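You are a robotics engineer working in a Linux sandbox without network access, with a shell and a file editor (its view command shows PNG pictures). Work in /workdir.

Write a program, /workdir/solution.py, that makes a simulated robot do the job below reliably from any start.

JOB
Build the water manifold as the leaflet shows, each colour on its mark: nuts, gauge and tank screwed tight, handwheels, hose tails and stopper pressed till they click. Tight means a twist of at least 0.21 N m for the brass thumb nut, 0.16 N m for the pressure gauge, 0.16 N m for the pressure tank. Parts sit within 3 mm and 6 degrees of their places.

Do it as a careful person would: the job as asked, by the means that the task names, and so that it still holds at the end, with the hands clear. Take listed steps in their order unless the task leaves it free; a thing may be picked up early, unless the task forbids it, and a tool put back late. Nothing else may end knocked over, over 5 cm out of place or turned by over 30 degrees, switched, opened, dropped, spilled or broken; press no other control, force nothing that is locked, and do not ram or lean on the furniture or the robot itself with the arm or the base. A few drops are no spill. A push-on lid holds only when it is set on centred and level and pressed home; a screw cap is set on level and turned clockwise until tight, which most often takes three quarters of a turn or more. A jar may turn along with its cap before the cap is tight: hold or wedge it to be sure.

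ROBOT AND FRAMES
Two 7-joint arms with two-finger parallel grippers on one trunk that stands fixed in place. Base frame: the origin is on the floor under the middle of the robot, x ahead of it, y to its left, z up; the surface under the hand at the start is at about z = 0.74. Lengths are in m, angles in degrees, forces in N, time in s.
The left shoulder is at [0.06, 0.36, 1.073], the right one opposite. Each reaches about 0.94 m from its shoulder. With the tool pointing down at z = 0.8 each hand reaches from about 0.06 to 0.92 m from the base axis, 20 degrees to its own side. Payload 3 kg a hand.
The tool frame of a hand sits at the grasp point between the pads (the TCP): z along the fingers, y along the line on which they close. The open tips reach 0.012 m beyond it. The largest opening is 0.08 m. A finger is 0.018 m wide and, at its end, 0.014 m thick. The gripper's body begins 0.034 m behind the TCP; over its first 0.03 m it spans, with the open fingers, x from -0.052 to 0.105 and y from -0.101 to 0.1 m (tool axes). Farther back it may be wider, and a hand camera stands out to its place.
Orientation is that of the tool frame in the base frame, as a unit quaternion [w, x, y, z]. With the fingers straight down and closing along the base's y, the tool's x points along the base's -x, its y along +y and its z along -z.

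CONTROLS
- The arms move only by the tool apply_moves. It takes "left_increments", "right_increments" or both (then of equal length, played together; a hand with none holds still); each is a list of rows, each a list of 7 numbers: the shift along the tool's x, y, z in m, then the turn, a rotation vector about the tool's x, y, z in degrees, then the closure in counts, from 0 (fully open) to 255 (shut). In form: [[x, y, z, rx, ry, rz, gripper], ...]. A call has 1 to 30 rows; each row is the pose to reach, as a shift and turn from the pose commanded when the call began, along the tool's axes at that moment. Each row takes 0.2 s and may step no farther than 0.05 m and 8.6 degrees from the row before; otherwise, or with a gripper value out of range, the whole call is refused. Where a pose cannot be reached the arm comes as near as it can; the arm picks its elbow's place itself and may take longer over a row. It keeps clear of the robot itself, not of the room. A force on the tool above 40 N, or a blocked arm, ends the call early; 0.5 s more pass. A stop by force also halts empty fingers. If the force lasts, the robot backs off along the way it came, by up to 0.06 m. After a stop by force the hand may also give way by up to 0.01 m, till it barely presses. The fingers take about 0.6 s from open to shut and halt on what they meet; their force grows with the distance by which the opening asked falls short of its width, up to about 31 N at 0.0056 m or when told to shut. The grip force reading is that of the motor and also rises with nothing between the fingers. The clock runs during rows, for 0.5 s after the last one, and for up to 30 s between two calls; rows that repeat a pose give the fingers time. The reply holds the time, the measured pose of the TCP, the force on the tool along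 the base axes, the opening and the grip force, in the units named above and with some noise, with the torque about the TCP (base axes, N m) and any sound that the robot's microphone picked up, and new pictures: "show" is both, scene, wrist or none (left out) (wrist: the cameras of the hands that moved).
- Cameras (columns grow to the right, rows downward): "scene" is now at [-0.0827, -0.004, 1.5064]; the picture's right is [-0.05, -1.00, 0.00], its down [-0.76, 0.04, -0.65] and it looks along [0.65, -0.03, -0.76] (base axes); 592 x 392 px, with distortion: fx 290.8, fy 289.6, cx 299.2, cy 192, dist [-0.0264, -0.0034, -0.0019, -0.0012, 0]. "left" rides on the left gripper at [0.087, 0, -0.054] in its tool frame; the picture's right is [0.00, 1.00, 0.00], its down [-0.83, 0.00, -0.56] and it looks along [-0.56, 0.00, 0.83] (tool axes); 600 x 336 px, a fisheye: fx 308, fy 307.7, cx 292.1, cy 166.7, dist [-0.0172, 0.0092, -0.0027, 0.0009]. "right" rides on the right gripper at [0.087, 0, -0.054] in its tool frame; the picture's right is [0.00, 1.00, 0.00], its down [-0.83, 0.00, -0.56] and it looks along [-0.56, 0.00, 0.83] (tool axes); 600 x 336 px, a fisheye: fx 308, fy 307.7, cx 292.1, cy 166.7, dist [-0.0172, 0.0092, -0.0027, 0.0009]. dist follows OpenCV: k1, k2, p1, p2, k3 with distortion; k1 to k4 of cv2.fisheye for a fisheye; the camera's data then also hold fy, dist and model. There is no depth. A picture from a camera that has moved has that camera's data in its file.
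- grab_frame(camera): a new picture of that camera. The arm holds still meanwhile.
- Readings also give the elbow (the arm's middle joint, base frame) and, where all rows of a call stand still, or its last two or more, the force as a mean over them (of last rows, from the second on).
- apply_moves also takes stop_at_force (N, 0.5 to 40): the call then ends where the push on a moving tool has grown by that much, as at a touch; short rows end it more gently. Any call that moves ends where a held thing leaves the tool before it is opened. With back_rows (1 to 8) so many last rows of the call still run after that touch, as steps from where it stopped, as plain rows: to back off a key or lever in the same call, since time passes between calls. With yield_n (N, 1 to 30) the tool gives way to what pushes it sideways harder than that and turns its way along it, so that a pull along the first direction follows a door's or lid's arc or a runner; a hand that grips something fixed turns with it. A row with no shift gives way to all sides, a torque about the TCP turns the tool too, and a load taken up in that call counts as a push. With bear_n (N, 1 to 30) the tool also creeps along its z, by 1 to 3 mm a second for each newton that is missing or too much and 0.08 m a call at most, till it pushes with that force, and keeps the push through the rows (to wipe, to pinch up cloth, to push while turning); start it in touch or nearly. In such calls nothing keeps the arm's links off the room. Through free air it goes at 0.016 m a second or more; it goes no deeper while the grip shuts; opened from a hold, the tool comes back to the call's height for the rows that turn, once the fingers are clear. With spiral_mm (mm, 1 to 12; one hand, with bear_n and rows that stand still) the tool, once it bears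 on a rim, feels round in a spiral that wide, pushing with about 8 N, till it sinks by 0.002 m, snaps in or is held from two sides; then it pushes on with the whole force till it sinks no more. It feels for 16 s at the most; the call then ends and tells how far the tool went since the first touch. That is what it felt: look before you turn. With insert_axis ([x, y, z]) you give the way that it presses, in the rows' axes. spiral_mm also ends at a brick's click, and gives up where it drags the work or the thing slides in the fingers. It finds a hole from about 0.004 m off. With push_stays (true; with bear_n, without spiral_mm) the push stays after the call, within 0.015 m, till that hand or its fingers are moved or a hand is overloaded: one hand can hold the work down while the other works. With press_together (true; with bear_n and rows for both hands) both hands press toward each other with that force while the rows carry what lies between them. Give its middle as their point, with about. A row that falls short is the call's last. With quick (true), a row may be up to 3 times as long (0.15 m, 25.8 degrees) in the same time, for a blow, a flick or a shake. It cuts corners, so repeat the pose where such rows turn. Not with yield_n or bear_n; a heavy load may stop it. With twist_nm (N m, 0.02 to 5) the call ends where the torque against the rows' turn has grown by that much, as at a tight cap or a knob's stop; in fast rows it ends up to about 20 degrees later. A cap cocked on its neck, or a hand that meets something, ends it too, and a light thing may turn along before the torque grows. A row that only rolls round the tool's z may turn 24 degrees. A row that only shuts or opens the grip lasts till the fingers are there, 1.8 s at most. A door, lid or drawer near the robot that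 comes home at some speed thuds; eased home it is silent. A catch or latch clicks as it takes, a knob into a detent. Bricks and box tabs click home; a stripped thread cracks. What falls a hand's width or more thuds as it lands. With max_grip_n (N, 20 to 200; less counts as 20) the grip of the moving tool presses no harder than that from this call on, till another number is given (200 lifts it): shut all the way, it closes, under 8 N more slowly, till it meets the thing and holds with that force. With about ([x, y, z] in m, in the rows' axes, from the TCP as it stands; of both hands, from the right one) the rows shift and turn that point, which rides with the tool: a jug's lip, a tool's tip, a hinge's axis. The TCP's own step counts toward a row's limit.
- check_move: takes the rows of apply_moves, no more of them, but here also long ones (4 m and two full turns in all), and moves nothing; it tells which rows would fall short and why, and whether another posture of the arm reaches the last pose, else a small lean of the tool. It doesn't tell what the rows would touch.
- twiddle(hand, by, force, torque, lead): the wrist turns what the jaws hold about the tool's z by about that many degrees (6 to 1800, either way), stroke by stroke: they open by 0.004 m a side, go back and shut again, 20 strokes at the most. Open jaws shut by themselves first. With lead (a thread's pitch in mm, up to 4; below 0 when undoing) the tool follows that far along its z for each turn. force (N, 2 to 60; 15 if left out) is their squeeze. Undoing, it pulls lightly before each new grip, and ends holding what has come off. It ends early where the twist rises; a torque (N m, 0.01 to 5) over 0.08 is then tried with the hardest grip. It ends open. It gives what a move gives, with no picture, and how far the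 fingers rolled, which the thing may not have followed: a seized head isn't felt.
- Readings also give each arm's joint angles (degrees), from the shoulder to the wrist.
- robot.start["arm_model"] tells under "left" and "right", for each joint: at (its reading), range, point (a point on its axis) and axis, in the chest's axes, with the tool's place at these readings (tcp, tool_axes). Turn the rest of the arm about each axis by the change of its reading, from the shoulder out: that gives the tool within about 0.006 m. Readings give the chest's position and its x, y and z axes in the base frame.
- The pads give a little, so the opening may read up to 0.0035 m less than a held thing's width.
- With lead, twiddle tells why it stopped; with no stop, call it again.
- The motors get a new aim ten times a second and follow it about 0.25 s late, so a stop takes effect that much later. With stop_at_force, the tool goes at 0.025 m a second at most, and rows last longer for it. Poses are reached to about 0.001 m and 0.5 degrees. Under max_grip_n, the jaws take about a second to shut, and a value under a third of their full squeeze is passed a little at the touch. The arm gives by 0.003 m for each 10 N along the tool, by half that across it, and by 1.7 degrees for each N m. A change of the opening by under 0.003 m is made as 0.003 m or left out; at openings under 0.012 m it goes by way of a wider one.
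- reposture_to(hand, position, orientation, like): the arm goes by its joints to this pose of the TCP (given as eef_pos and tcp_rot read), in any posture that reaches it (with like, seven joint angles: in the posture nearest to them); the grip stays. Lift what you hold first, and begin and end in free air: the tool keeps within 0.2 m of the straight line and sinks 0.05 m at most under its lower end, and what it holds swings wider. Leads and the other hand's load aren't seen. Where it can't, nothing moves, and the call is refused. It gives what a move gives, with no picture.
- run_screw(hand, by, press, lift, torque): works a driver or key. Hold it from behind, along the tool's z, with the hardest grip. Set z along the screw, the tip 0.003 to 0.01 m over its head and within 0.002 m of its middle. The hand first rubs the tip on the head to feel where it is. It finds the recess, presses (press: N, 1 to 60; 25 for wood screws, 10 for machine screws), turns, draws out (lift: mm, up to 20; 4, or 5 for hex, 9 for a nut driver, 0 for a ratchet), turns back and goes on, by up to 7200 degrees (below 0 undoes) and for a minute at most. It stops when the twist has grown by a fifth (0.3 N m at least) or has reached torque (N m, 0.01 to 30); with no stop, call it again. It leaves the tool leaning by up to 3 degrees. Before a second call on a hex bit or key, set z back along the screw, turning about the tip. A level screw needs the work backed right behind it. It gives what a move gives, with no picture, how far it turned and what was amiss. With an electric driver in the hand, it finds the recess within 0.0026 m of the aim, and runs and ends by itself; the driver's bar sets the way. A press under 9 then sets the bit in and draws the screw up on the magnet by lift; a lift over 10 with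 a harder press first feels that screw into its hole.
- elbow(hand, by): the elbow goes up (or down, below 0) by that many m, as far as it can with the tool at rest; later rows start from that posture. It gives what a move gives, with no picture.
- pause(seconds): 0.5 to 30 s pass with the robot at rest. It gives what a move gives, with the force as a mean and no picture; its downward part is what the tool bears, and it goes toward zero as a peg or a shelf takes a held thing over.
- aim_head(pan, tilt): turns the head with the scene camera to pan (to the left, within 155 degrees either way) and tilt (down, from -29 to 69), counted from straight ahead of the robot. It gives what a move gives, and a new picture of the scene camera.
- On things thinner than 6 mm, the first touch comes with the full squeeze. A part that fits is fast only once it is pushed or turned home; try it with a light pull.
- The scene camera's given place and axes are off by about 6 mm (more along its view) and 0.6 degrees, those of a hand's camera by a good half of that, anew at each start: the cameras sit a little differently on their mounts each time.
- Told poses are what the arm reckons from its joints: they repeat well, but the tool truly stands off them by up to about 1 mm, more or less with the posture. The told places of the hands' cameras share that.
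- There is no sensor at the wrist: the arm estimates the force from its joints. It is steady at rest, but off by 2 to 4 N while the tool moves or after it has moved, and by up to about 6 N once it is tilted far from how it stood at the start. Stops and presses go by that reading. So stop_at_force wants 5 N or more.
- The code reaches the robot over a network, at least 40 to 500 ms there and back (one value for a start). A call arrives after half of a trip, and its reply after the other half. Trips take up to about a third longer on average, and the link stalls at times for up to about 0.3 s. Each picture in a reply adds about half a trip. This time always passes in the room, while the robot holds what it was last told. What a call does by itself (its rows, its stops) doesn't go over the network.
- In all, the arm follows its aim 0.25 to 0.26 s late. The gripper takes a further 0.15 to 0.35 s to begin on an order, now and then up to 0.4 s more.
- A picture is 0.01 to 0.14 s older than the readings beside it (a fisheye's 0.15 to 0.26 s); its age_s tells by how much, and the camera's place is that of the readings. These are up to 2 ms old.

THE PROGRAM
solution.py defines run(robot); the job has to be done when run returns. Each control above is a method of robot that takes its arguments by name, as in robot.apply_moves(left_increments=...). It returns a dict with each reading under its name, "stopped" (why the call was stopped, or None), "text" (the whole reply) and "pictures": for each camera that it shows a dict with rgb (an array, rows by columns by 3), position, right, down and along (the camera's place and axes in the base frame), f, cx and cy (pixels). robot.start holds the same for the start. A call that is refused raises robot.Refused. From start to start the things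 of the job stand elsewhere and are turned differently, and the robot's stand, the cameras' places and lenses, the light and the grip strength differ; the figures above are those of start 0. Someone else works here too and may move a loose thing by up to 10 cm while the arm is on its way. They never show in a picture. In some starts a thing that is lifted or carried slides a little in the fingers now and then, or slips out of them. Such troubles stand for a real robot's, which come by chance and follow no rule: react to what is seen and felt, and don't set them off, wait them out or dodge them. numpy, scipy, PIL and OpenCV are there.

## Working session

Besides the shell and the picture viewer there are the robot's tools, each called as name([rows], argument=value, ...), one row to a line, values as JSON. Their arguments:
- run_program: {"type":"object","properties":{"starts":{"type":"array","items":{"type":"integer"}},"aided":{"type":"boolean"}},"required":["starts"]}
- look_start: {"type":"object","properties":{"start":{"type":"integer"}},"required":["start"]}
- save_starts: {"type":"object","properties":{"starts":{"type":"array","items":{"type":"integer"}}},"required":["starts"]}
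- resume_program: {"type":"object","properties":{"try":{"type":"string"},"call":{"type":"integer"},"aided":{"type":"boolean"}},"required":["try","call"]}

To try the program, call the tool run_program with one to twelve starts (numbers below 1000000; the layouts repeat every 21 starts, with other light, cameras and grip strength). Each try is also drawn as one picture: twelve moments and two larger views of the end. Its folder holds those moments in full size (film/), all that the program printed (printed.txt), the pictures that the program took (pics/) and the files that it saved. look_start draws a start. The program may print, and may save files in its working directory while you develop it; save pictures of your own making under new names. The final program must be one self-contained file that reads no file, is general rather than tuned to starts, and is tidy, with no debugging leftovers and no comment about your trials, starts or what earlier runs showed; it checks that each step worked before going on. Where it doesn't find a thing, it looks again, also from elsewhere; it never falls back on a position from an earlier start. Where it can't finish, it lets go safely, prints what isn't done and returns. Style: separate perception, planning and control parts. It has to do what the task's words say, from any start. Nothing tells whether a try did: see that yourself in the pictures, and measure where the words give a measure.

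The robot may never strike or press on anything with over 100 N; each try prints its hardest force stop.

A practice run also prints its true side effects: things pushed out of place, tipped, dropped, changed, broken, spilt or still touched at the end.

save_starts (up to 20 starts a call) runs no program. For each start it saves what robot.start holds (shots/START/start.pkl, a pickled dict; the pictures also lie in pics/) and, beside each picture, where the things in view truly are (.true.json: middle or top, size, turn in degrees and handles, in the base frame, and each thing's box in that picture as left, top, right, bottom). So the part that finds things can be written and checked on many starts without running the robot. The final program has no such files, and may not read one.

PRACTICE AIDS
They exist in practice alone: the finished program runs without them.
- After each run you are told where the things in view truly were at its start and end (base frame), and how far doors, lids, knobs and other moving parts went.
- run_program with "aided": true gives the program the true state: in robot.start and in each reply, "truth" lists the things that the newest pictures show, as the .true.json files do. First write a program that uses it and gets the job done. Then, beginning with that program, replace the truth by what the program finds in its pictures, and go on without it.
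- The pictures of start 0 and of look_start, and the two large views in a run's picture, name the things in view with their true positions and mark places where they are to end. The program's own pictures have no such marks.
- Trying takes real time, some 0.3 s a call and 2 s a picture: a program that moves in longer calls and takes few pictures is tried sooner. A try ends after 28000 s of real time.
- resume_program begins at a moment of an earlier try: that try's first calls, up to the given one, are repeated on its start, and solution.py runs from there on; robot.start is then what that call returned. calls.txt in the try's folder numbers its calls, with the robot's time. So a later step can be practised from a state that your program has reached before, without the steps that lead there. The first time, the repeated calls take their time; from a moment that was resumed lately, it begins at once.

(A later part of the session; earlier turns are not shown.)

```bash
cd /workdir; cat dev/src/50_planning*
```

```text
# ======================================================================================
# Planning: grips, hand-overs, resting places and routes (costs are in seconds)
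# ======================================================================================

LEAST_ROOM, AMPLE_ROOM, TRAVEL_ROOM = 2 * MM, 7 * MM, 15 * MM
FENCE = 0.59               # how far the hands may go to either side of the board's middle
ARM_FENCE = 0.48           # and how far the elbows and wrists may
HOVER = 70 * MM
ROW_SHIFT, ROW_TURN, ROW_ROLL = 45 * MM, 8.0, 23.0
FIRST_STROKE = 170         # degrees by which a tippy part is screwed in before the hand lets go
HAND_OVER_COST, SET_DOWN_COST = 20, 60


@dataclass
class Load:
    """A held part: its pose in the tool frame, and its width between the fingers."""
    kind: Kind
    pose: Pose
    width: float

    @property
    def box(self):
        points = self.pose.apply(self.kind.skin)
        return np.column_stack([points.min(0), points.max(0)])[None]


@dataclass
class Aim:
    """A pose for a hand and the opening of its fingers there."""
    hand: "Hand"
    tool: Pose
    opening: float
    cost: float = 0.0
    load: Load = None          # what the hand will hold once it shuts there
    body: Body = None          # the loose part that this is

    def dearer(self, cost, **changes):
        return replace(self, cost=self.cost + cost, **changes)


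def cheapest(aims):
    return min(filter(None, aims), key=lambda aim: aim.cost, default=None)


def swept_hand(opening):
    """The room that the hand needs to come and go along its own axis."""
    boxes = hand_boxes(opening)
    boxes[:, 2, 0] = boxes[:, 2, 0].min() - HOVER
    return boxes


@cache
def hand_skin(opening):
    return np.vstack([cuboid(GREY, *box / MM, spacing=6).skin for box in hand_boxes(opening)])


def box_distance(points, boxes):
    """The least distance between the points and the boxes; zero if a point lies inside."""
    outside = np.maximum(np.maximum(boxes[..., 0] - points[:, None], points[:, None] - boxes[..., 1]), 0)
    return np.sqrt((outside ** 2).sum(-1).min(initial=1))


class Obstacles:
    """Everything on the bench, as points."""

    def __init__(self, scene, *without):
        self.scene = scene
        self.points = np.vstack([body.skin for body in scene.bodies(*without) + [Body(BOARD_RIM, scene.board)]])

    def room(self, tool, boxes):
        """How far boxes in the tool frame stay off everything. The floor is known best, so its gap counts more."""
        corners = tool.apply(box_corners(boxes).reshape(-1, 3))
        fenced = corners[(corners[:, 2] < 1.05) | (np.abs(corners[:, 1]) > 0.55)]
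        bounds = min((corners[:, 2] - self.scene.floor(corners)).min(), FENCE - np.abs(self.scene.board.local(fenced)[:, 0]).max(initial=0))
        if bounds < 0:
            return bounds
        near = ((self.points > corners.min(0) - TRAVEL_ROOM) & (self.points < corners.max(0) + TRAVEL_ROOM)).all(1)
        return min(3 * bounds, box_distance(tool.local(self.points[near]), boxes), TRAVEL_ROOM)


def lies_on(upper, lower):
    if norm(upper.centre - lower.centre) > upper.kind.radius + lower.kind.radius:
        return False
    above, below = np.nonzero(cdist(upper.skin[:, :2], lower.skin[:, :2]) < 2 * MM)
    return len(above) > 20 and (upper.skin[above, 2] - lower.skin[below, 2]).mean() > 4 * MM


def plate_grips(pose):
    for roll, shift in itertools.product((0, -7, 7, -12, 12), (0, -52, 52)):
        yield pose.apply([shift * MM, 0, 6 * MM]), turn(pose.x, roll) @ -pose.z, turn(pose.x, roll) @ pose.y, 32


def side_grips(body):
    pose = body.pose
    beneath = swing(UP, pose.z) @ AHEAD if body.tilt % 180 < 1 else unit(pose.z[2] * pose.z - UP)
    for azimuth in range(0, 360, 15):
        closing = np.cross(pose.z, turn(pose.z, azimuth) @ beneath)
        for height, width, slants in body.kind.grips:
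            for slant in {*slants, np.clip(round(body.tilt), min(slants), max(slants))}:
                yield pose.p + height * MM * pose.z, turn(closing, -slant) @ -pose.z, closing, width


def end_grips(body):
    if body.kind.end_grip and 50 < body.tilt < 130:
        (height, width, offset), axis = body.kind.end_grip, body.pose.z
        closing = unit(axis * [1, 1, 0]) if abs(axis[2]) < 0.25 else axis
        for roll, aside in itertools.product(range(-45, 46, 15), (0, -4, 4)):
            pointing = turn(closing, roll) @ unit(closing[2] * closing - UP)
            place = body.pose.p + (height * axis - offset * pointing + aside * np.cross(closing, pointing)) * MM
            yield place, pointing, closing, width + 15 * norm(closing - axis)


def grip_poses(body):
    """Poses of a hand that could take the body from above, with the width between its fingers."""
    grips = plate_grips(body.pose) if body.kind is PLATE else [*side_grips(body), *end_grips(body)]
    return [(Pose(place, axes_from(pointing, sign * closing)), width * MM)
            for place, pointing, closing, width in grips if -pointing[2] > np.cos(np.radians(50)) for sign in (1, -1)]


def ways_to_rest(load):
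    """The load resting at the origin on a level top, in each way that keeps the hand clear of that top."""
    axis, corners = tool_axes() @ load.pose.z, box_corners(hand_boxes(load.width + 10 * MM)).reshape(-1, 3)
    bodies = [resting(load.kind, swing(axis, turn(UP, heading(axis)) @ turn(LEFT, tilt) @ UP) @ tool_axes() @ load.pose.R, (0, 0), 0)
              for tilt in load.kind.rests if abs(angle_between(axis, UP) - tilt) < 48]
    return [body for body in bodies if body.pose.apply(load.pose.local(corners))[:, 2].min() > 0]


def pinches_cleanly(load):
    """Whether only the pads meet the part when the hand shuts on it."""
    points = load.pose.apply(load.kind.skin)
    return box_distance(points, swept_hand(load.width + 2 * MM)) > 0


def slant_of(tool):
    return angle_between(tool.z, -UP)


def opening_for(width, slack):
    return min(width + slack, WIDEST_OPENING)


def leg(start, goal, spin_change):
    """Rows from one pose to another, with the spare spin as a quick roll half-way."""
    spin, tilt = spin_of(start.R), 1.3 * angle_between(start.z, goal.z)
    count = 2 * int(np.ceil(max(norm(goal.p - start.p) / ROW_SHIFT, tilt / (0.8 * ROW_TURN), 1) / 2))
    limit = count * 0.8 * (ROW_TURN - tilt / count)
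    roll = spin_change - np.clip(spin_change, -limit, limit)
    rolls = int(np.ceil(abs(roll) / ROW_ROLL))
    stations = [(t, 0) for t in range(1, count // 2 + 1)] + [(count // 2, i / rolls) for i in range(1, rolls + 1)] \
        + [(t, 1) for t in range(count // 2 + 1, count + 1)]
    return [Pose(start.p + (goal.p - start.p) * t / count,
                 tool_axes(spin + (spin_change - roll) * t / count + roll * rolled, start.z + (goal.z - start.z) * t / count))
            for t, rolled in stations]


def line(start, goal, step=ROW_SHIFT):
    """Rows straight from one pose to a near one."""
    rotation = Rotation.from_matrix(goal.R @ start.R.T).as_rotvec()
    count = int(np.ceil(max(norm(goal.p - start.p) / step, np.degrees(norm(rotation)) / ROW_TURN, 1)))
    return [start.turned(spun(t * rotation)).shifted(t * (goal.p - start.p)) for t in np.arange(1, count + 1) / count]


def outer_boxes(hand):
    return np.vstack([hand_boxes(hand.gap), *([hand.load.box] if hand.load else [])])


def route(hand, goal, obstacles=None):
    """Rows that take a hand to the goal, as low over the obstacles as is safe; None if there is no way."""
    start, boxes = hand.tool, outer_boxes(hand)
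    if start.is_near(goal, 20 * MM, 20):
        return line(start, goal)
    spin_change = hand.chain.spin_change(hand.joints, start, goal)
    best, best_room = None, LEAST_ROOM
    for level in min(start.p[2], goal.p[2]) + np.arange(0, 0.25, 0.02):
        first, last = (pose.shifted(UP * max(level - pose.p[2], 0)) for pose in (start, goal))
        across = leg(first, last, spin_change)
        room = min(obstacles.room(pose, boxes) for pose in halved([first] + across)) if obstacles else TRAVEL_ROOM
        if room > best_room:
            rise, descent = (line(a, b) if norm(a.p - b.p) else [] for a, b in ((start, first), (last, goal)))
            best, best_room = rise + across + descent, room
        if room >= TRAVEL_ROOM:
            break
    return best


def halved(poses):
    """The poses, and those half-way between them."""
    return poses + [Pose((a.p + b.p) / 2, axes_from(a.z + b.z, a.y + b.y)) for a, b in zip(poses, poses[1:])]


def sticks_out(hand, joints, scene):
    """For rows of joint angles, whether the elbow or the wrist is too far out to the side."""
    lateral = hand.outward * (hand.chain.forward(joints)[3][..., 1] - scene.board.p[1])
    return lateral[:, 3:6].max(1) > np.maximum(ARM_FENCE, lateral[:, 0] + 0.05)


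def keeps_posture(hand, poses, scene):
    """Whether the arm follows the poses within its range, with its elbow kept in, and does not end up twisted."""
    path = hand.chain.track(hand.joints, poses)
    spare = np.minimum(path - hand.chain.range[:, 0], hand.chain.range[:, 1] - path).min()
    return spare > np.radians(2) and abs(path[-1, 2]) < np.radians(45) and not (scene and sticks_out(hand, path, scene).any())


def aloft(hand, pose):
    """The pose, raised so far that the arm may go by its joints there."""
    return pose.shifted(UP * max(0.96 + (hand.load.kind.radius if hand.load else 0) - pose.p[2], 0))


def swings_clear(hand, joints, obstacles):
    """Whether the hand meets nothing while all joints turn evenly to these angles."""
    places, axes, _, _ = hand.chain.forward(np.linspace(hand.joints, joints, 16))
    return all(obstacles.room(Pose(p, R), outer_boxes(hand)) >= LEAST_ROOM for p, R in zip(places, axes))


def viewpoint(hand, target, spin, distance, lean):
    """The pose from which the hand's camera looks at the target; leaning makes it look more steeply."""
    axes = tool_axes(spin, turn(UP, spin) @ turn(LEFT, lean) @ -UP)
    return Pose(target - axes @ hand.camera.apply([0, 0, distance]), axes)


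def parking_pose(hand):
    return Pose([0.54, 0.4 * hand.outward, 1.22], tool_axes(-20 * hand.outward))


def overview_pose(hand, attempt):
    return Pose([0.4 + 0.05 * (attempt % 2), (0.15 - 0.1 * (attempt % 3)) * hand.outward, 1.06], tool_axes())


def survey_poses(hand, block):
    """Poses that show the block from several sides, and then the hand's half of the bench."""
    side = hand.outward
    stations = [(-0.01, 0, BLOCK_TOP, 0, 0.28, 0), (0, 0.02, BLOCK_TOP, -80, 0.26, 0), (0, 0.06, BLOCK_TOP, 80, 0.28, 10),
                (0, 0.04, BLOCK_TOP, 0, 0.22, 25), (-0.13, 0.05, BOARD_TOP, 0, 0.28, 25), (-0.10, 0.32, BOARD_TOP, 0, 0.28, 25),
                (0.04, 0.32, BOARD_TOP, 0, 0.28, 10), (0.17, 0.32, BOARD_TOP, 0, 0.3, 0), (0.18, 0.08, BOARD_TOP, 0, 0.3, 0)]
    return [viewpoint(hand, np.array([block.p[0] + x, block.p[1] + side * y, z]), side * spin, distance, lean)
            for x, y, z, spin, distance, lean in stations]


class Planner:
    """Chooses the next pose from the state of the scene and the hands."""

    def __init__(self, scene, hands):
        self.scene, self.hands = scene, hands
        self.refused, self.onward_costs = [], {}

    def start_afresh(self):
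        self.refused, self.onward_costs = [], {}

    def refuse(self, aim):
        """Keeps later plans away from a pose that did not work."""
        self.refused.append(aim)
        self.onward_costs = {}

    def other(self, hand):
        return self.hands[1 - self.hands.index(hand)]

    def slot_for(self, kind):
        return next(slot for slot in SLOTS if slot.kind is kind and slot not in self.scene.filled)

    def within_reach(self, aims):
        """The aims that their hands can take, each with the cost of getting there."""
        found = []
        for hand in self.hands:
            own = [aim for aim in aims if aim.hand is hand
                   and not any(bad.hand is hand and bad.tool.is_near(aim.tool, 25 * MM, 10) for bad in self.refused)]
            if own:
                now, joints_now = hand.tool, hand.joints
                joints_there, solved_there = hand.chain.solve([aim.tool for aim in own])
                solved_there &= ~sticks_out(hand, joints_there, self.scene)
                for aim, there, joints, short in zip(own, solved_there, *hand.chain.solve([aim.tool.backed(HOVER) for aim in own])):
                    wrist = aim.tool.backed(0.2).p
                    crossing = max(-hand.outward * wrist[1], -hand.outward * aim.tool.p[1] - 0.08)
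                    cramping = 0.32 - norm((wrist - hand.chain.shoulder)[:2])
                    if there and short and wrist[0] > 0.2 and cramping < 0.04 and crossing < 0.28:
                        travel = 3 * norm(aim.tool.p - now.p) + 0.6 * abs(joints[6] - joints_now[6])
                        found.append(aim.dearer(travel + slant_of(aim.tool) / 5 + 30 * max(crossing, 0) + 200 * max(cramping, 0)))
        return sorted(found, key=lambda aim: aim.cost)

    @staticmethod
    def with_room(aim, obstacles, short=0.0):
        """The aim with a cost for its lack of room, or None if it has too little; the hand may stop a little short."""
        room = obstacles.room(aim.tool.shifted(short * UP), swept_hand(aim.opening))
        return aim.dearer(1.5 * max(AMPLE_ROOM - room, 0) / MM) if room >= LEAST_ROOM else None

    def best(self, aims, complete):
        """The cheapest of the aims once `complete` has added what else each costs, or has ruled it out."""
        best = None
        for aim in self.within_reach(aims):
            if best and aim.cost >= best.cost:
                break
            best = cheapest([best, complete(aim)])
        return best

    def fetch(self, kind):
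        """The grip on a part of this kind, or else on a part that is in the way of one; None if there is neither."""
        wanted = [body for body in self.scene.loose if body.kind is kind]
        if aim := cheapest(self.grip(body) for body in wanted):
            return aim
        for body in wanted:
            distances = {other: cdist(body.skin[::9], other.skin[::9]).min() for other in self.scene.loose if other is not body}
            near = sorted((other for other in distances if distances[other] < 0.12), key=distances.get)
            for away in [[other] for other in near] + [near]:
                if self.grip(body, away) and (aim := cheapest(self.grip(other, wanted=False) for other in away)):
                    return aim
        return None

    def grip(self, body, away=(), wanted=True):
        """The best grip on a loose part, as if the parts `away` were gone; a wanted one should lead on to its slot."""
        if any(lies_on(other, body) for other in self.scene.loose if other is not body and other not in away):
            return None
        obstacles, slot = Obstacles(self.scene, body, *away), self.slot_for(body.kind)
        carrying = 10 * norm(slot.pose(self.scene.block, 0).p - body.centre)

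        def complete(aim):
            choices = []
            for back, (slack, cost) in itertools.product((0, 2, 4, 6, 7.5, 9), ((16, 0), (9, 3), (5, 8))):
                cost += back ** 2 / 10
                if not choices or choices[-1].cost > aim.cost + cost:
                    tool, width = aim.tool.shifted(back * MM * unit(UP - aim.tool.y[2] * aim.tool.y)), aim.opening
                    load = Load(body.kind, tool.inverse() @ body.pose, width)
                    choice = self.with_room(aim.dearer(cost, tool=tool, load=load, opening=opening_for(width, slack * MM)), obstacles)
                    if choice and pinches_cleanly(load) and obstacles.room(tool, hand_boxes(width)[:FINGER_BOXES]) > MM:
                        choices.append(cheapest(choices + [choice]))
            return choices[-1].dearer(self.onward_cost(aim.hand, choices[-1].load) if wanted else 0) if choices else None

        return self.best([Aim(hand, tool, width, carrying + 800 * max(norm((tool.p - body.centre)[:2]) - 0.03, 0), body=body)
                          for tool, width in grip_poses(body) for hand in self.hands], complete)

    def onward_cost(self, hand, load):
        """What it takes to get a part from this grip into its slot."""
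        key = (hand, load.kind, *np.round(np.r_[load.pose.p / (4 * MM), 8 * load.pose.z]).astype(int))
        if key not in self.onward_costs:
            if seating := self.seating(hand, load):
                self.onward_costs[key] = slant_of(seating.tool) / 3
            elif meeting := self.hand_over(hand, load):
                self.onward_costs[key] = HAND_OVER_COST + meeting[1].cost / 4
            else:
                self.onward_costs[key] = SET_DOWN_COST if ways_to_rest(load) else 3 * SET_DOWN_COST
        return self.onward_costs[key]

    def seating(self, hand, load):
        """The pose in which the hand has put its load into the slot, or None."""
        kind = load.kind
        if angle_between(load.pose.z, -UP) > (8 if kind.is_tippy else 32):
            return None
        seat, obstacles = self.slot_for(kind).pose(self.scene.block, kind.entered), Obstacles(self.scene)
        aims = [Aim(hand, seat.turned(turn(UP, yaw)) @ load.pose.inverse(), opening_for(load.width, slack * MM), cost)
                for yaw in range(0, 360, 180 if kind is PLATE else 15) for slack, cost in ((14, 0), (7, 2))]

        def complete(aim):
            if kind.is_tippy and hand.chain.roll_range(hand.chain.solve([aim.tool])[0][0])[1] < FIRST_STROKE:
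                return None
            return self.with_room(aim, obstacles, 2 * MM)

        return self.best(aims, complete)

    def taking_poses(self, load):
        """Poses in the holder's tool frame in which the other hand can take the load by its head, with their room."""
        height, width, _ = load.kind.grips[0]
        axis = load.pose.z
        across = np.cross(axis, UP) if 20 < angle_between(axis, UP) < 160 else LEFT
        for azimuth, back in itertools.product((0, 180, 90, 270), (0, 3 * MM)):
            tool = Pose(load.pose.p + (height * MM + back) * axis, axes_from(-axis, turn(axis, azimuth) @ across))
            opening = opening_for(width * MM, 14 * MM)
            room = box_distance(tool.apply(hand_skin(opening)), swept_hand(opening_for(load.width, 10 * MM)))
            if room >= LEAST_ROOM:
                yield tool, opening, Load(load.kind, tool.inverse() @ load.pose, width * MM), (back + 2 * max(AMPLE_ROOM - room, 0)) / MM

    def hand_over(self, giver, load):
        """The aims of both hands at which the other takes the load so that it can seat it, or None."""
        if load.kind is PLATE or angle_between(load.pose.z, -UP) < 60:
            return None
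        taker, obstacles, pairs = self.other(giver), Obstacles(self.scene), []
        for relative, opening, taken, cost in self.taking_poses(load):
            if not self.seating(taker, taken):
                continue
            onward = UP - relative.z
            below = np.cross(onward, UP + relative.z if norm(UP + relative.z) > 0.3 else AHEAD)
            for x, z, twist in itertools.product((0, 0.08), (0.95, 1.0, 1.05), (0, -30, 30, 90, -90, 180)):
                toward = -giver.outward * LEFT
                axes = axes_from(toward, turn(toward, twist) @ np.cross(toward, -UP)) @ axes_from(onward, below).T
                tool = Pose([np.clip(self.scene.board.p[0] - 0.07, 0.42, 0.5) + x, 0, z], axes)
                extra = cost + 40 * (x + z - 0.95) + abs(twist) / 15
                pairs.append((Aim(giver, tool, opening_for(load.width, 10 * MM), extra), Aim(taker, tool @ relative, opening, extra, taken)))
        in_reach = {aim.tool for aim in self.within_reach([aim for pair in pairs for aim in pair])}
        for give, take in sorted(pairs, key=lambda pair: pair[0].cost):
            poses = ((give.tool, np.vstack([swept_hand(give.opening), load.box])), (take.tool, swept_hand(take.opening)))
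            if {give.tool, take.tool} <= in_reach and all(obstacles.room(*pose) >= TRAVEL_ROOM for pose in poses):
                return give, take
        return None

    def resting_place(self, hand, load):
        """The pose in which the hand has set its load down on a free spot from which it can go on, or None."""
        scene, kind, obstacles = self.scene, load.kind, Obstacles(self.scene)
        others = np.array([body.centre for body in scene.loose] + [scene.block.p])
        grid = scene.board.apply([[x * MM, y * MM, 0] for x in range(-390, 391, 30) for y in range(-130, 131, 26)])
        ways = [flat_pose((0, 0, 0), spin) @ body.pose for body in ways_to_rest(load) for spin in range(0, 360, 45)]
        aims, grip = [], load.pose.inverse()
        for spot in grid[(cdist(grid[:, :2], obstacles.points[obstacles.points[:, 2] > BOARD_TOP + MM, :2][::5]).min(1) > 0.03)]:
            crowding = 60 * (np.maximum(0.13 - norm(others - spot), 0).sum() + max(abs(spot[1]) - 0.18, 0))
            for way in ways:
                body = Body(kind, way.shifted(spot))
                aims.append(Aim(hand, body.pose @ grip, opening_for(load.width, 10 * MM), crowding + 30 * (body.tilt > 170), body=body))
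        trials = itertools.count()

        def complete(aim):
            around = box_distance(aim.body.pose.local(obstacles.points), np.column_stack([kind.skin.min(0), kind.skin.max(0)])[None])
            if around < TRAVEL_ROOM or not self.with_room(aim, obstacles, MM):
                return None
            return aim if next(trials) > 150 or self.leads_on(aim.body, obstacles) else aim.dearer(SET_DOWN_COST)

        return self.best(aims, complete)

    def leads_on(self, body, obstacles):
        """Whether a nearly upright hand can take the part in a grip that leads on to its slot."""
        aims = [Aim(hand, tool, opening_for(width, 16 * MM), load=Load(body.kind, tool.inverse() @ body.pose, width))
                for tool, width in grip_poses(body) if slant_of(tool) < 12 for hand in self.hands]
        return any(self.with_room(aim, obstacles, 8 * MM) and self.onward_cost(aim.hand, aim.load) < SET_DOWN_COST
                   for aim in self.within_reach(aims))

    def over(self, slot, height, opening):
        """An upright hand over the slot, with its TCP at this height over the block, or None."""
        spot, obstacles = slot.pose(self.scene.block, height).p, Obstacles(self.scene, slot)
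        aims = [Aim(hand, Pose(spot, tool_axes(spin)), opening, 20 * norm(hand.tool.p - spot)) for hand in self.hands for spin in range(0, 360, 10)]
        return self.best(aims, lambda aim: self.with_room(aim, obstacles))

    def lookouts(self, spot):
        """Aims of an empty hand that show a spot from its left and from its right."""
        obstacles, aims = Obstacles(self.scene), []
        for offset in (0.07, -0.07):
            choices = [Aim(hand, viewpoint(hand, spot + offset * LEFT, spin, distance, lean), hand.gap, (25 - lean) / 2 + abs(spin) / 20)
                       for hand in self.hands if not hand.load and (not aims or hand is aims[0].hand)
                       for spin, distance, lean in itertools.product((0, -45, 45), (0.24, 0.29), (20, 10, 0))]
            aim = self.best(choices, lambda aim: aim if obstacles.room(aim.tool, hand_boxes(aim.opening)) >= TRAVEL_ROOM else None)
            aims += [aim] if aim else []
        return aims
```

```bash
cd /workdir; head -c 29000 dev/src/60_control*
```

```text
# ======================================================================================
# Control: the hands
# ======================================================================================

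class Setback(Exception):
    """An action failed in a way that can be made good. `spot` is where things may have moved."""

    def __init__(self, hand, reason, spot=None):
        super().__init__(reason)
        self.hand, self.spot = hand, spot


class Dropped(Setback):
    """The held part has left the hand."""


class Unfinished(Exception):
    """The job cannot be taken any further."""


class Link:
    """The robot, its newest readings and the number of clicks that it has heard."""

    def __init__(self, robot):
        self.robot, self.reading, self.clicks = robot, robot.start, 0

    def call(self, control, **arguments):
        self.reading = getattr(self.robot, control)(**arguments)
        sounds = [line for line in self.reading["text"].splitlines() if line.startswith("heard")]
        self.clicks += any("snap" in sound or "click" in sound for sound in sounds)
        log_call(control, arguments, self.reading)  #DBG
        return self.reading["stopped"] or ""


class Hand:
    """One arm with its gripper and camera. Its poses are true ones: the calibration is allowed for."""

    MOST_ROWS = 30

    def __init__(self, side, link):
        start = link.reading
        self.side, self.link, self.load, self.unreached = side, link, None, None
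        self.outward = 1 if side == "left" else -1
        self.chain = Chain(start["arm_model"][side], Pose(start["chest position"], np.transpose(start["chest axes"])))
        self.calibration = Calibration(self.chain)
        self.opening = self.gap
        self.camera = self.told_tool.inverse() @ self.view().told

    def read(self, name):
        return self.link.reading[f"{self.side}_{name}"]

    @property
    def joints(self):
        return np.radians(self.read("joint angles"))

    @property
    def gap(self):
        return self.read("finger_gap")

    @property
    def told_tool(self):
        return Pose(self.read("eef_pos"), Rotation.from_quat(np.roll(self.read("tcp_rot"), -1)).as_matrix())

    @property
    def tool(self):
        return self.calibration.deflection(self.joints) @ self.told_tool @ self.calibration.fingers

    @property
    def held(self):
        return Body(self.load.kind, self.tool @ self.load.pose)

    def view(self):
        return View(self.link.reading["pictures"][self.side], self.side, self.joints, self.told_tool, self.gap).calibrate(self.calibration)

    def rows(self, origin, poses):
        rows, previous = [], np.zeros(3)
        for pose in poses:
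            rotation = np.degrees(Rotation.from_matrix(origin.R.T @ pose.R).as_rotvec())
            previous = min(rotation, rotation - 360 * unit(rotation), key=lambda vector: norm(vector - previous))
            rows.append([*origin.local(pose.p).tolist(), *previous.tolist(), int(round(255 * (1 - self.opening / WIDEST_OPENING)))])
        return {f"{self.side}_increments": rows}

    def can_follow(self, poses):
        rows = self.rows(self.tool, poses[::-(len(poses) // self.MOST_ROWS + 1)][::-1])
        reply = self.link.robot.check_move(**rows)
        log_check(rows, reply)  #DBG
        return not any("fall short" in key for key in reply)

    def command(self, control, **arguments):
        """Uses a control of the robot; returns why it stopped early, if it did."""
        stopped, self.unreached = self.link.call(control, **arguments), None
        if self.load and ("left the tool" in stopped or self.gap < 4 * MM):
            lost, self.load = self.held, None
            raise Dropped(self, f"the {lost.kind.name} slipped out of the hand", lost.centre)
        return stopped

    def follow(self, poses, show="none", **options):
        """Plays the poses as rows; returns why the robot stopped early, if it did."""
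        origin, stopped = self.unreached or self.tool, ""
        while poses and not stopped:
            batch, poses = poses[:self.MOST_ROWS], poses[self.MOST_ROWS:]
            stopped = self.command("apply_moves", **self.rows(origin, batch), show="none" if poses else show, **options)
            origin = batch[-1]
        return stopped

    def go(self, poses, **options):
        if self.follow(poses, **options) or not self.tool.is_near(poses[-1], 8 * MM, 3):
            raise Setback(self, "the arm did not get to its pose", self.tool.p)

    def swing_to(self, pose, joints):
        """Goes to the pose by the arm's joints, in the posture nearest to these angles."""
        orientation = np.roll(Rotation.from_matrix(pose.R).as_quat(), 1).tolist()
        try:
            self.command("reposture_to", hand=self.side, position=pose.p.tolist(), orientation=orientation, like=np.degrees(joints).tolist())
        except self.link.robot.Refused as refusal:
            say("REFUSED", refusal)  #DBG
            return False
        return True

    def look(self, poses=()):
        """Goes along the poses and takes a picture at rest."""
        poses = list(poses) or [self.tool]
        self.go(poses + poses[-1:] * 2, show="wrist")
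        return self.view()

    def settle(self, goal):
        for tolerance in (MM, 0.7 * MM):
            if not self.tool.is_near(goal, tolerance, 0.7):
                self.go(line(self.tool, goal) + [goal])

    def feel(self, goal, force, step):
        """Moves towards the goal until something pushes back with this force; tells whether it did."""
        stopped = self.follow(line(self.unreached or self.tool, goal, step), stop_at_force=force)
        if not stopped and norm(self.tool.p - goal.p) > 1.5 * MM:
            self.unreached = goal   # rows count from the pose that the arm was last told
        return bool(stopped)

    def feel_for_hole(self):
        self.follow([self.tool] * 2, bear_n=12, spiral_mm=4, insert_axis=(-UP @ self.tool.R).tolist())
        self.relax()

    def relax(self):
        """Ends whatever push the arm keeps up: a stop by force makes it hold the pose that it has."""
        self.feel(self.tool.shifted(2 * MM * UP), 0.5, 0.5 * MM)

    def set_opening(self, opening, **options):
        self.opening = opening
        self.follow([self.tool] * 2, **options)

    def take(self, aim):
        """Shuts on a part at the aim, which the pads centre between them."""
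        self.set_opening(0, max_grip_n=200)
        if not -5 * MM < self.gap - aim.load.width < 3 * MM:
            self.set_opening(aim.opening)
            raise Setback(self, f"the fingers missed the {aim.load.kind.name}", aim.tool.p)
        self.load = replace(aim.load, pose=aim.load.pose.shifted(self.tool.local(aim.tool.p) * [1, 0, 1]))

    def let_go(self, opening, distance):
        self.load, self.opening = None, opening
        self.go([self.tool] * 2 + line(self.tool, self.tool.backed(distance), 20 * MM))

    def roll(self, degrees, opening, **options):
        """Sets the fingers, then rolls the tool about its z; returns how far it rolled."""
        start, before, self.opening = self.tool, self.joints, opening
        angles = np.linspace(0, degrees, int(np.ceil(abs(degrees) / ROW_ROLL)) + 1)
        stopped = self.follow([start] + [start.turned(turn(start.z, angle)) for angle in angles], **options)
        return self.chain.roll_range(before)[1] - self.chain.roll_range(self.joints)[1] if stopped else degrees

    def tighten(self, torque, pitch):
        """Turns what lies between the fingers clockwise; tells whether its twist rose to the torque."""
        stopped = self.command("twiddle", hand=self.side, by=180, force=25, torque=torque, lead=pitch / MM)
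        self.opening = self.gap
        return "rose to the torque" in stopped


# ======================================================================================
# Control: the job
# ======================================================================================

class Assembler:
    """Takes each part through the actions that its state calls for, and makes setbacks good."""

    MOST_ACTIONS, MOST_SURVEYS = 24, 4

    def __init__(self, robot):
        self.link = Link(robot)
        self.hands = [Hand(side, self.link) for side in SIDES]
        self.scene = self.planner = self.aim = None
        self.done, self.turned, self.clicks_before, self.surveys = [], {}, 0, 0

    def build(self):
        self.survey()
        for slot in SLOTS:
            if slot not in self.done:  #DBG
                checkpoint(self, slot)  #DBG
            if slot not in self.done:
                self.install(slot)

    def install(self, slot):
        self.planner.start_afresh()
        for _ in range(self.MOST_ACTIONS):
            try:
                if slot not in self.scene.filled:
                    self.advance(slot)
                elif self.finish(slot):
                    self.done.append(slot)
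                    return
            except Setback as setback:
                self.recover(setback)
        raise Unfinished(f"the {slot} did not go home")

    def advance(self, slot):
        hand = next((hand for hand in self.hands if hand.load), None)
        if hand is None:
            self.fetch(slot.kind)
        elif hand.load.kind is slot.kind and (aim := self.planner.seating(hand, hand.load)):
            self.seat(aim, slot)
        elif hand.load.kind is slot.kind and (aims := self.planner.hand_over(hand, hand.load)):
            self.hand_over(*aims)
        else:
            self.set_down(hand)

    def recover(self, setback):
        count_setback(setback)  #DBG
        hand = setback.hand
        if self.aim and not isinstance(setback, Dropped):
            self.planner.refuse(self.aim)
        self.aim = None
        try:
            hand.follow(line(hand.tool, hand.tool.shifted(0.05 * UP) if hand.load else hand.tool.backed(0.05), 15 * MM))
            if setback.spot is not None:
                self.search(setback.spot)
        except Setback as second:
            say("SETBACK in recovery", second)  #DBG
            if isinstance(second, Dropped):
                self.recover(second)

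    # ---- Moving about

    def travel(self, hand, goal, alone=True, then=()):
        """The rows to a goal, checked with the robot; the other hand first makes room unless both are needed."""
        if alone:
            self.park(self.hands[1 - self.hands.index(hand)])
        obstacles = self.scene and Obstacles(self.scene)
        poses = route(hand, goal, obstacles)
        if poses and not keeps_posture(hand, [*poses, *then], self.scene):
            self.reposture(hand, goal, obstacles)
            poses = route(hand, goal, obstacles)
        if poses is None or not hand.can_follow([*poses, *then]):
            raise Setback(hand, "the arm cannot get there")
        return poses

    @staticmethod
    def reposture(hand, goal, obstacles):
        """Brings the arm into its elbow-up posture: over the goal if it can, else where it is."""
        rise = line(hand.tool, aloft(hand, hand.tool))
        if not hand.tool.is_near(rise[-1], 5 * MM, 5):
            if not hand.can_follow(rise):
                return
            hand.go(rise)
        poses = [aloft(hand, goal), hand.tool]
        for pose, joints, solved in zip(poses, *hand.chain.solve(poses)):
            if solved and (not obstacles or swings_clear(hand, joints, obstacles)) and hand.swing_to(pose, joints):
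                return

    def park(self, hand):
        goal = parking_pose(hand)
        if not hand.tool.is_near(goal, 0.02, 10):
            hand.go(self.travel(hand, goal, alone=False))

    def hover(self, aim, goal):
        """Takes the hand to a pose short of its aim and returns its view from there."""
        self.aim = aim
        say("aim", describe(aim))  #DBG
        view = aim.hand.look(self.travel(aim.hand, goal, then=[aim.tool]))
        keep(self, view, aim)  #DBG
        return view

    # ---- Looking

    def views_from(self, hand, poses):
        views = []
        for pose in poses:
            try:
                views.append(hand.look(self.travel(hand, pose)))
            except Setback as setback:
                say("SETBACK in looking", setback)  #DBG
                if isinstance(setback, Dropped):
                    raise
        return views

    def survey(self):
        """Looks over the whole bench and finds everything anew; the first time it also calibrates the cameras."""
        while self.surveys < self.MOST_SURVEYS:
            overviews = [view for hand in self.hands for view in self.views_from(hand, [overview_pose(hand, self.surveys)])]
            self.surveys += 1
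            block = find_block(overviews)
            if block is None:
                continue
            views = [view for hand in self.hands[::-1] for view in self.views_from(hand, survey_poses(hand, block))]
            if self.take_in(views, block):
                return
        raise Unfinished("the bench does not show what is needed")

    def take_in(self, views, block):
        close = [view for view in views if norm(view.pose.p - block.p) < 0.36]
        if self.scene:
            fit = fit_marks(self.scene, block, close, FLAT)
        else:
            fit = calibrate({hand.side: hand.calibration for hand in self.hands}, close, block)
        say("survey agreement", round(fit.agreement, 2), fit.body.pose.p, heading(fit.body.pose.x))  #DBG
        views = [view.calibrate(self.hands[SIDES.index(view.side)].calibration) for view in views]
        block = fit.body.pose
        board = fit.agreement > 0.5 and find_board(views, block)
        leaflet = board and find_leaflet(views, board)
        if not leaflet:
            return False
        self.scene = Scene(block, board, leaflet, self.scene.filled if self.scene else [])
        self.planner = Planner(self.scene, self.hands)
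        find_parts(self.scene, views)
        keep_survey(self, views)  #DBG
        return True

    def search(self, spot):
        """Looks round a spot from two sides and brings the scene up to date."""
        spot = np.r_[spot[:2], BOARD_TOP]
        views = [view for aim in self.planner.lookouts(spot) for view in self.views_from(aim.hand, [aim.tool])]
        if views:
            if not follow_block(self.scene, views) and norm(spot - self.scene.block.p) < 0.2:
                return self.survey()
            forget_moved(self.scene, views)
            find_parts(self.scene, views)
            keep_survey(self, views)  #DBG

    # ---- Handling

    def fetch(self, kind):
        aim = self.planner.fetch(kind)
        if aim is None:
            return self.survey()
        hand, wanted = aim.hand, aim.body.kind is kind
        hand.opening = aim.opening
        view = self.hover(aim, aim.tool.backed(HOVER))
        body = confirm(aim.body, view, self.scene)
        self.scene.loose.remove(aim.body)
        if body is None:
            self.aim = None
            raise Setback(hand, f"the {aim.body.kind.name} has moved", aim.body.centre)
        self.scene.loose.append(body)
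        if moved := forget_moved(self.scene, [view]):
            self.aim = None
            raise Setback(hand, f"the {moved[0].kind.name} has moved", moved[0].centre)
        if aim := self.planner.grip(body, wanted=wanted):
            self.pick_up(aim)

    def pick_up(self, aim):
        self.aim, hand = aim, aim.hand
        say("pick", describe(aim))  #DBG
        hand.opening = aim.opening
        hand.go(self.travel(hand, aim.tool.backed(HOVER), then=[aim.tool]) + [aim.tool.backed(0.045)] * 2)
        self.reach_in(aim)
        self.scene.loose.remove(aim.body)
        hand.go(line(hand.tool, hand.tool.shifted(0.03 * UP), 8 * MM))

    @staticmethod
    def reach_in(aim):
        hand = aim.hand
        if not hand.feel(aim.tool, 9, 5 * MM):
            hand.settle(aim.tool)
        elif not hand.tool.is_near(aim.tool, 3 * MM, 3):
            raise Setback(hand, "the hand met something", aim.tool.p)
        hand.take(aim)

    def hand_over(self, give, take):
        giver, taker = give.hand, take.hand
        views = [self.hover(give, give.tool)]
        self.aim, taker.opening = take, take.opening
        views.append(taker.look(self.travel(taker, take.tool.backed(HOVER), alone=False, then=[take.tool])))
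        keep(self, views[-1], take)  #DBG
        giver.load = see_load(giver.load, views)
        take = replace(take, tool=giver.held.pose @ take.load.pose.inverse())
        taker.go(line(taker.tool, take.tool.backed(0.05)) + [take.tool.backed(0.05)])
        self.reach_in(take)
        giver.let_go(give.opening, HOVER)

    def set_down(self, hand):
        aim = self.planner.resting_place(hand, hand.load)
        if aim is None:
            raise Unfinished(f"there is no free place for the {hand.load.kind.name}")
        hand.load = see_load(hand.load, [self.hover(aim, aim.tool.shifted(0.03 * UP))])
        goal = aim.body.pose @ hand.load.pose.inverse()
        hand.go(line(hand.tool, goal.shifted(0.012 * UP)))
        hand.feel(goal.shifted(-8 * MM * UP), 5, 1.5 * MM)
        self.scene.loose.append(hand.held)
        hand.let_go(aim.opening, 0.05)

    def seat(self, aim, slot):
        hand, kind = aim.hand, slot.kind
        self.clicks_before, self.turned[slot] = self.link.clicks, 0
        view = self.hover(aim, aim.tool.shifted((kind.touch - kind.entered + 15 * MM) * UP))
        for attempt in range(3):
            self.line_up(hand, slot, view)
            for force in (7, 13):
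                if not self.has_entered(hand, slot):
                    hand.feel(self.holding(hand, slot, kind.entered - 6 * MM), force, 2 * MM)
            if not self.has_entered(hand, slot):
                keep(self, hand.look(), aim)  #DBG
                hand.feel_for_hole()
            if self.has_entered(hand, slot) and (not kind.is_tippy or self.start_thread(hand, slot)):
                self.scene.filled.append(slot)
                return hand.let_go(aim.opening, 0.035)
            view = hand.look(line(hand.tool, hand.tool.shifted((self.height_of(hand, slot) < kind.touch + 20 * MM) * 0.012 * UP)))
        raise Setback(hand, f"the {kind.name} did not go in")

    def line_up(self, hand, slot, view):
        """Brings the held part just over its slot, by where the view shows the two."""
        for _ in range(3):
            hand.load = see_load(hand.load, [view])
            if not follow_block(self.scene, [view], [hand.held]):
                self.aim = None
                raise Setback(hand, "the block has moved", self.scene.block.p)
            goal = self.holding(hand, slot, slot.kind.touch + 4 * MM)
            if hand.tool.is_near(goal.shifted((hand.tool.p[2] - goal.p[2]) * UP), 3 * MM, 0.3 if slot.kind is PLATE else 3):
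                break
            view = hand.look(line(hand.tool, goal.shifted(4 * MM * UP)))
            keep(self, view, self.aim)  #DBG
        hand.settle(goal)

    def holding(self, hand, slot, height):
        """The pose of the hand that holds its part upright over the slot, with the foot at this height."""
        place, part = slot.pose(self.scene.block, height), hand.held.pose
        if slot.kind is PLATE:
            axes = place.R @ turn(UP, 180 * (part.x @ place.x < 0))
        else:
            axes = swing(part.z, UP) @ part.R
        return Pose(place.p, axes) @ hand.load.pose.inverse()

    def height_of(self, hand, slot):
        return hand.held.pose.p[2] - self.scene.block.p[2]

    def has_entered(self, hand, slot):
        kind = slot.kind
        say("height %.1f entered %.1f off" % (self.height_of(hand, slot) / MM, kind.entered / MM), (hand.held.pose.p - slot.pose(self.scene.block, 0).p)[:2] / MM)  #DBG
        return self.height_of(hand, slot) < kind.entered + np.clip((kind.touch - kind.entered) / 2, 1.5 * MM, 4 * MM)

    def start_thread(self, hand, slot):
        """Screws the held part in by a first stroke; tells whether it then holds against a light pull."""
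        start, axis = hand.tool, hand.held.pose.p
        hand.follow([start.turned(turn(-UP, angle), axis).shifted(-(0.7 * MM + slot.kind.pitch * angle / 360) * UP)
                     for angle in np.linspace(0, FIRST_STROKE, int(FIRST_STROKE / ROW_TURN) + 2)[1:]], twist_nm=TWIST_GUARD)
        self.turned[slot] = FIRST_STROKE
        rest = hand.tool
        holds = hand.feel(rest.shifted(5 * MM * UP), 5, MM)
        if holds:
            hand.go([rest])
        return holds

    # ---- Making fast

    def finish(self, slot):
        """Presses or screws home a part that is in its slot; tells whether it then sits as it should."""
        kind = slot.kind
        height, width, _ = kind.grips[0] if kind.turns else (0, 0, 0)
        tcp, opening = (height + 2) * MM, opening_for(width * MM, 10 * MM)
        if not kind.turns:
            tcp, opening = kind.length + FINGER_REACH, 0
        aim = self.planner.over(slot, kind.seated + tcp, opening)
        if aim is None:
            raise Unfinished(f"no hand gets at the {slot}")
        aim.hand.opening = opening
        proud = self.inspect(slot, self.hover(aim, aim.tool.backed(0.05)))
        if kind.turns:
            tight = self.screw(aim.hand, slot, tcp, opening)
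            return self.inspect(slot, aim.hand.look(line(aim.hand.tool, aim.hand.tool.backed(0.05)))) < SEAT_TOLERANCE and tight
        if kind.clicks:
            return self.press(aim.hand, slot, tcp, (34, 38))
        return proud < SEAT_TOLERANCE or self.press(aim.hand, slot, tcp, (14,))

    def inspect(self, slot, view):
        """How far the part stands proud of its seat; a part that is not there is looked for."""
        follow_block(self.scene, [view])
        proud = height_in_slot(slot, [view], self.scene)
        keep(self, view, self.aim)  #DBG
        if proud is None:
            return 0  #DBG
            self.scene.filled.remove(slot)
            raise Setback(self.aim.hand, f"the {slot.kind.name} is not in its place", slot.pose(self.scene.block, 0).p)
        return proud

    def press(self, hand, slot, tcp, forces):
        """Presses with the shut fingertips until the part clicks; tells whether it did or else feels seated."""
        seat = Pose(slot.pose(self.scene.block, slot.kind.seated + tcp).p, hand.tool.R)
        hand.go(line(hand.tool, seat.backed(0.014)))
        hand.feel(seat.backed(-4 * MM), 6, 2 * MM)
        say("press from %.1f" % ((hand.tool.p[2] - seat.p[2]) / MM))  #DBG
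        for force in forces:
            if self.link.clicks == self.clicks_before or not slot.kind.clicks:
                hand.feel(seat.backed(-0.016), force, MM)
                say("press to %.1f" % ((hand.tool.p[2] - seat.p[2]) / MM), self.link.clicks - self.clicks_before)  #DBG
        proud = hand.tool.p[2] - seat.p[2]
        hand.go(line(hand.tool, seat.backed(0.025)))
        return self.link.clicks > self.clicks_before or proud < (0.5 * MM if slot.kind.clicks else SEAT_TOLERANCE)

    def screw(self, hand, slot, tcp, opening):
        """Runs the part down its thread in long strokes, then tightens it; tells whether it took the torque."""
        kind = slot.kind
        while True:
            to_go = 360 * kind.turns - 60 - self.turned[slot]
            hand.roll(hand.chain.roll_range(hand.joints)[0], opening)
            height = max(kind.entered - kind.pitch * self.turned[slot] / 360, kind.seated)
            goal = Pose(slot.pose(self.scene.block, height + tcp).p, tool_axes(spin_of(hand.tool.R)))
            if not hand.tool.is_near(goal, 5 * MM, 5):
                hand.go(line(hand.tool, goal.backed(0.03)))
                if hand.feel(goal, 9, 5 * MM):
                    raise Setback(hand, f"the fingers met the {kind.name}")
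            hand.settle(goal)
            if to_go < 30:
                break
            stroke = min(to_go, hand.chain.roll_range(hand.joints)[1])
            rolled = hand.roll(stroke, 0, twist_nm=TWIST_GUARD, max_grip_n=20)
            self.turned[slot] += rolled if rolled == stroke else to_go
        return any(hand.tighten(kind.torque + margin, kind.pitch) for margin in (0.06, 0.06, 0.06, 0.04, 0.02))

    # ---- Leaving

    def leave(self):
        """Puts down what is still held and takes both hands clear of the work."""
        for hand in self.hands:
            for action in (self.set_down, self.park) if hand.load else (self.park,):
                try:
                    action(hand)
                except (Setback, Unfinished) as trouble:
                    print(f"The {hand.side} hand could not get clear: {trouble}.")


SEAT_TOLERANCE, TWIST_GUARD = 2.5 * MM, 0.35


def run(robot):
    assembler = Assembler(robot)
    assembler = resume(assembler, robot)  #DBG
    try:
        assembler.build()
    except (Unfinished, Setback, robot.Refused) as trouble:
        print(f"Stopped: {trouble}.")
    assembler.leave()
    left = [str(slot) for slot in SLOTS if slot not in assembler.done]
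    print("Not done: " + "; ".join(left) + "." if left else "The manifold is built.")
```

```bash
cd /workdir; tail -c +29001 dev/src/60_control*
```

```text
(no output)
```

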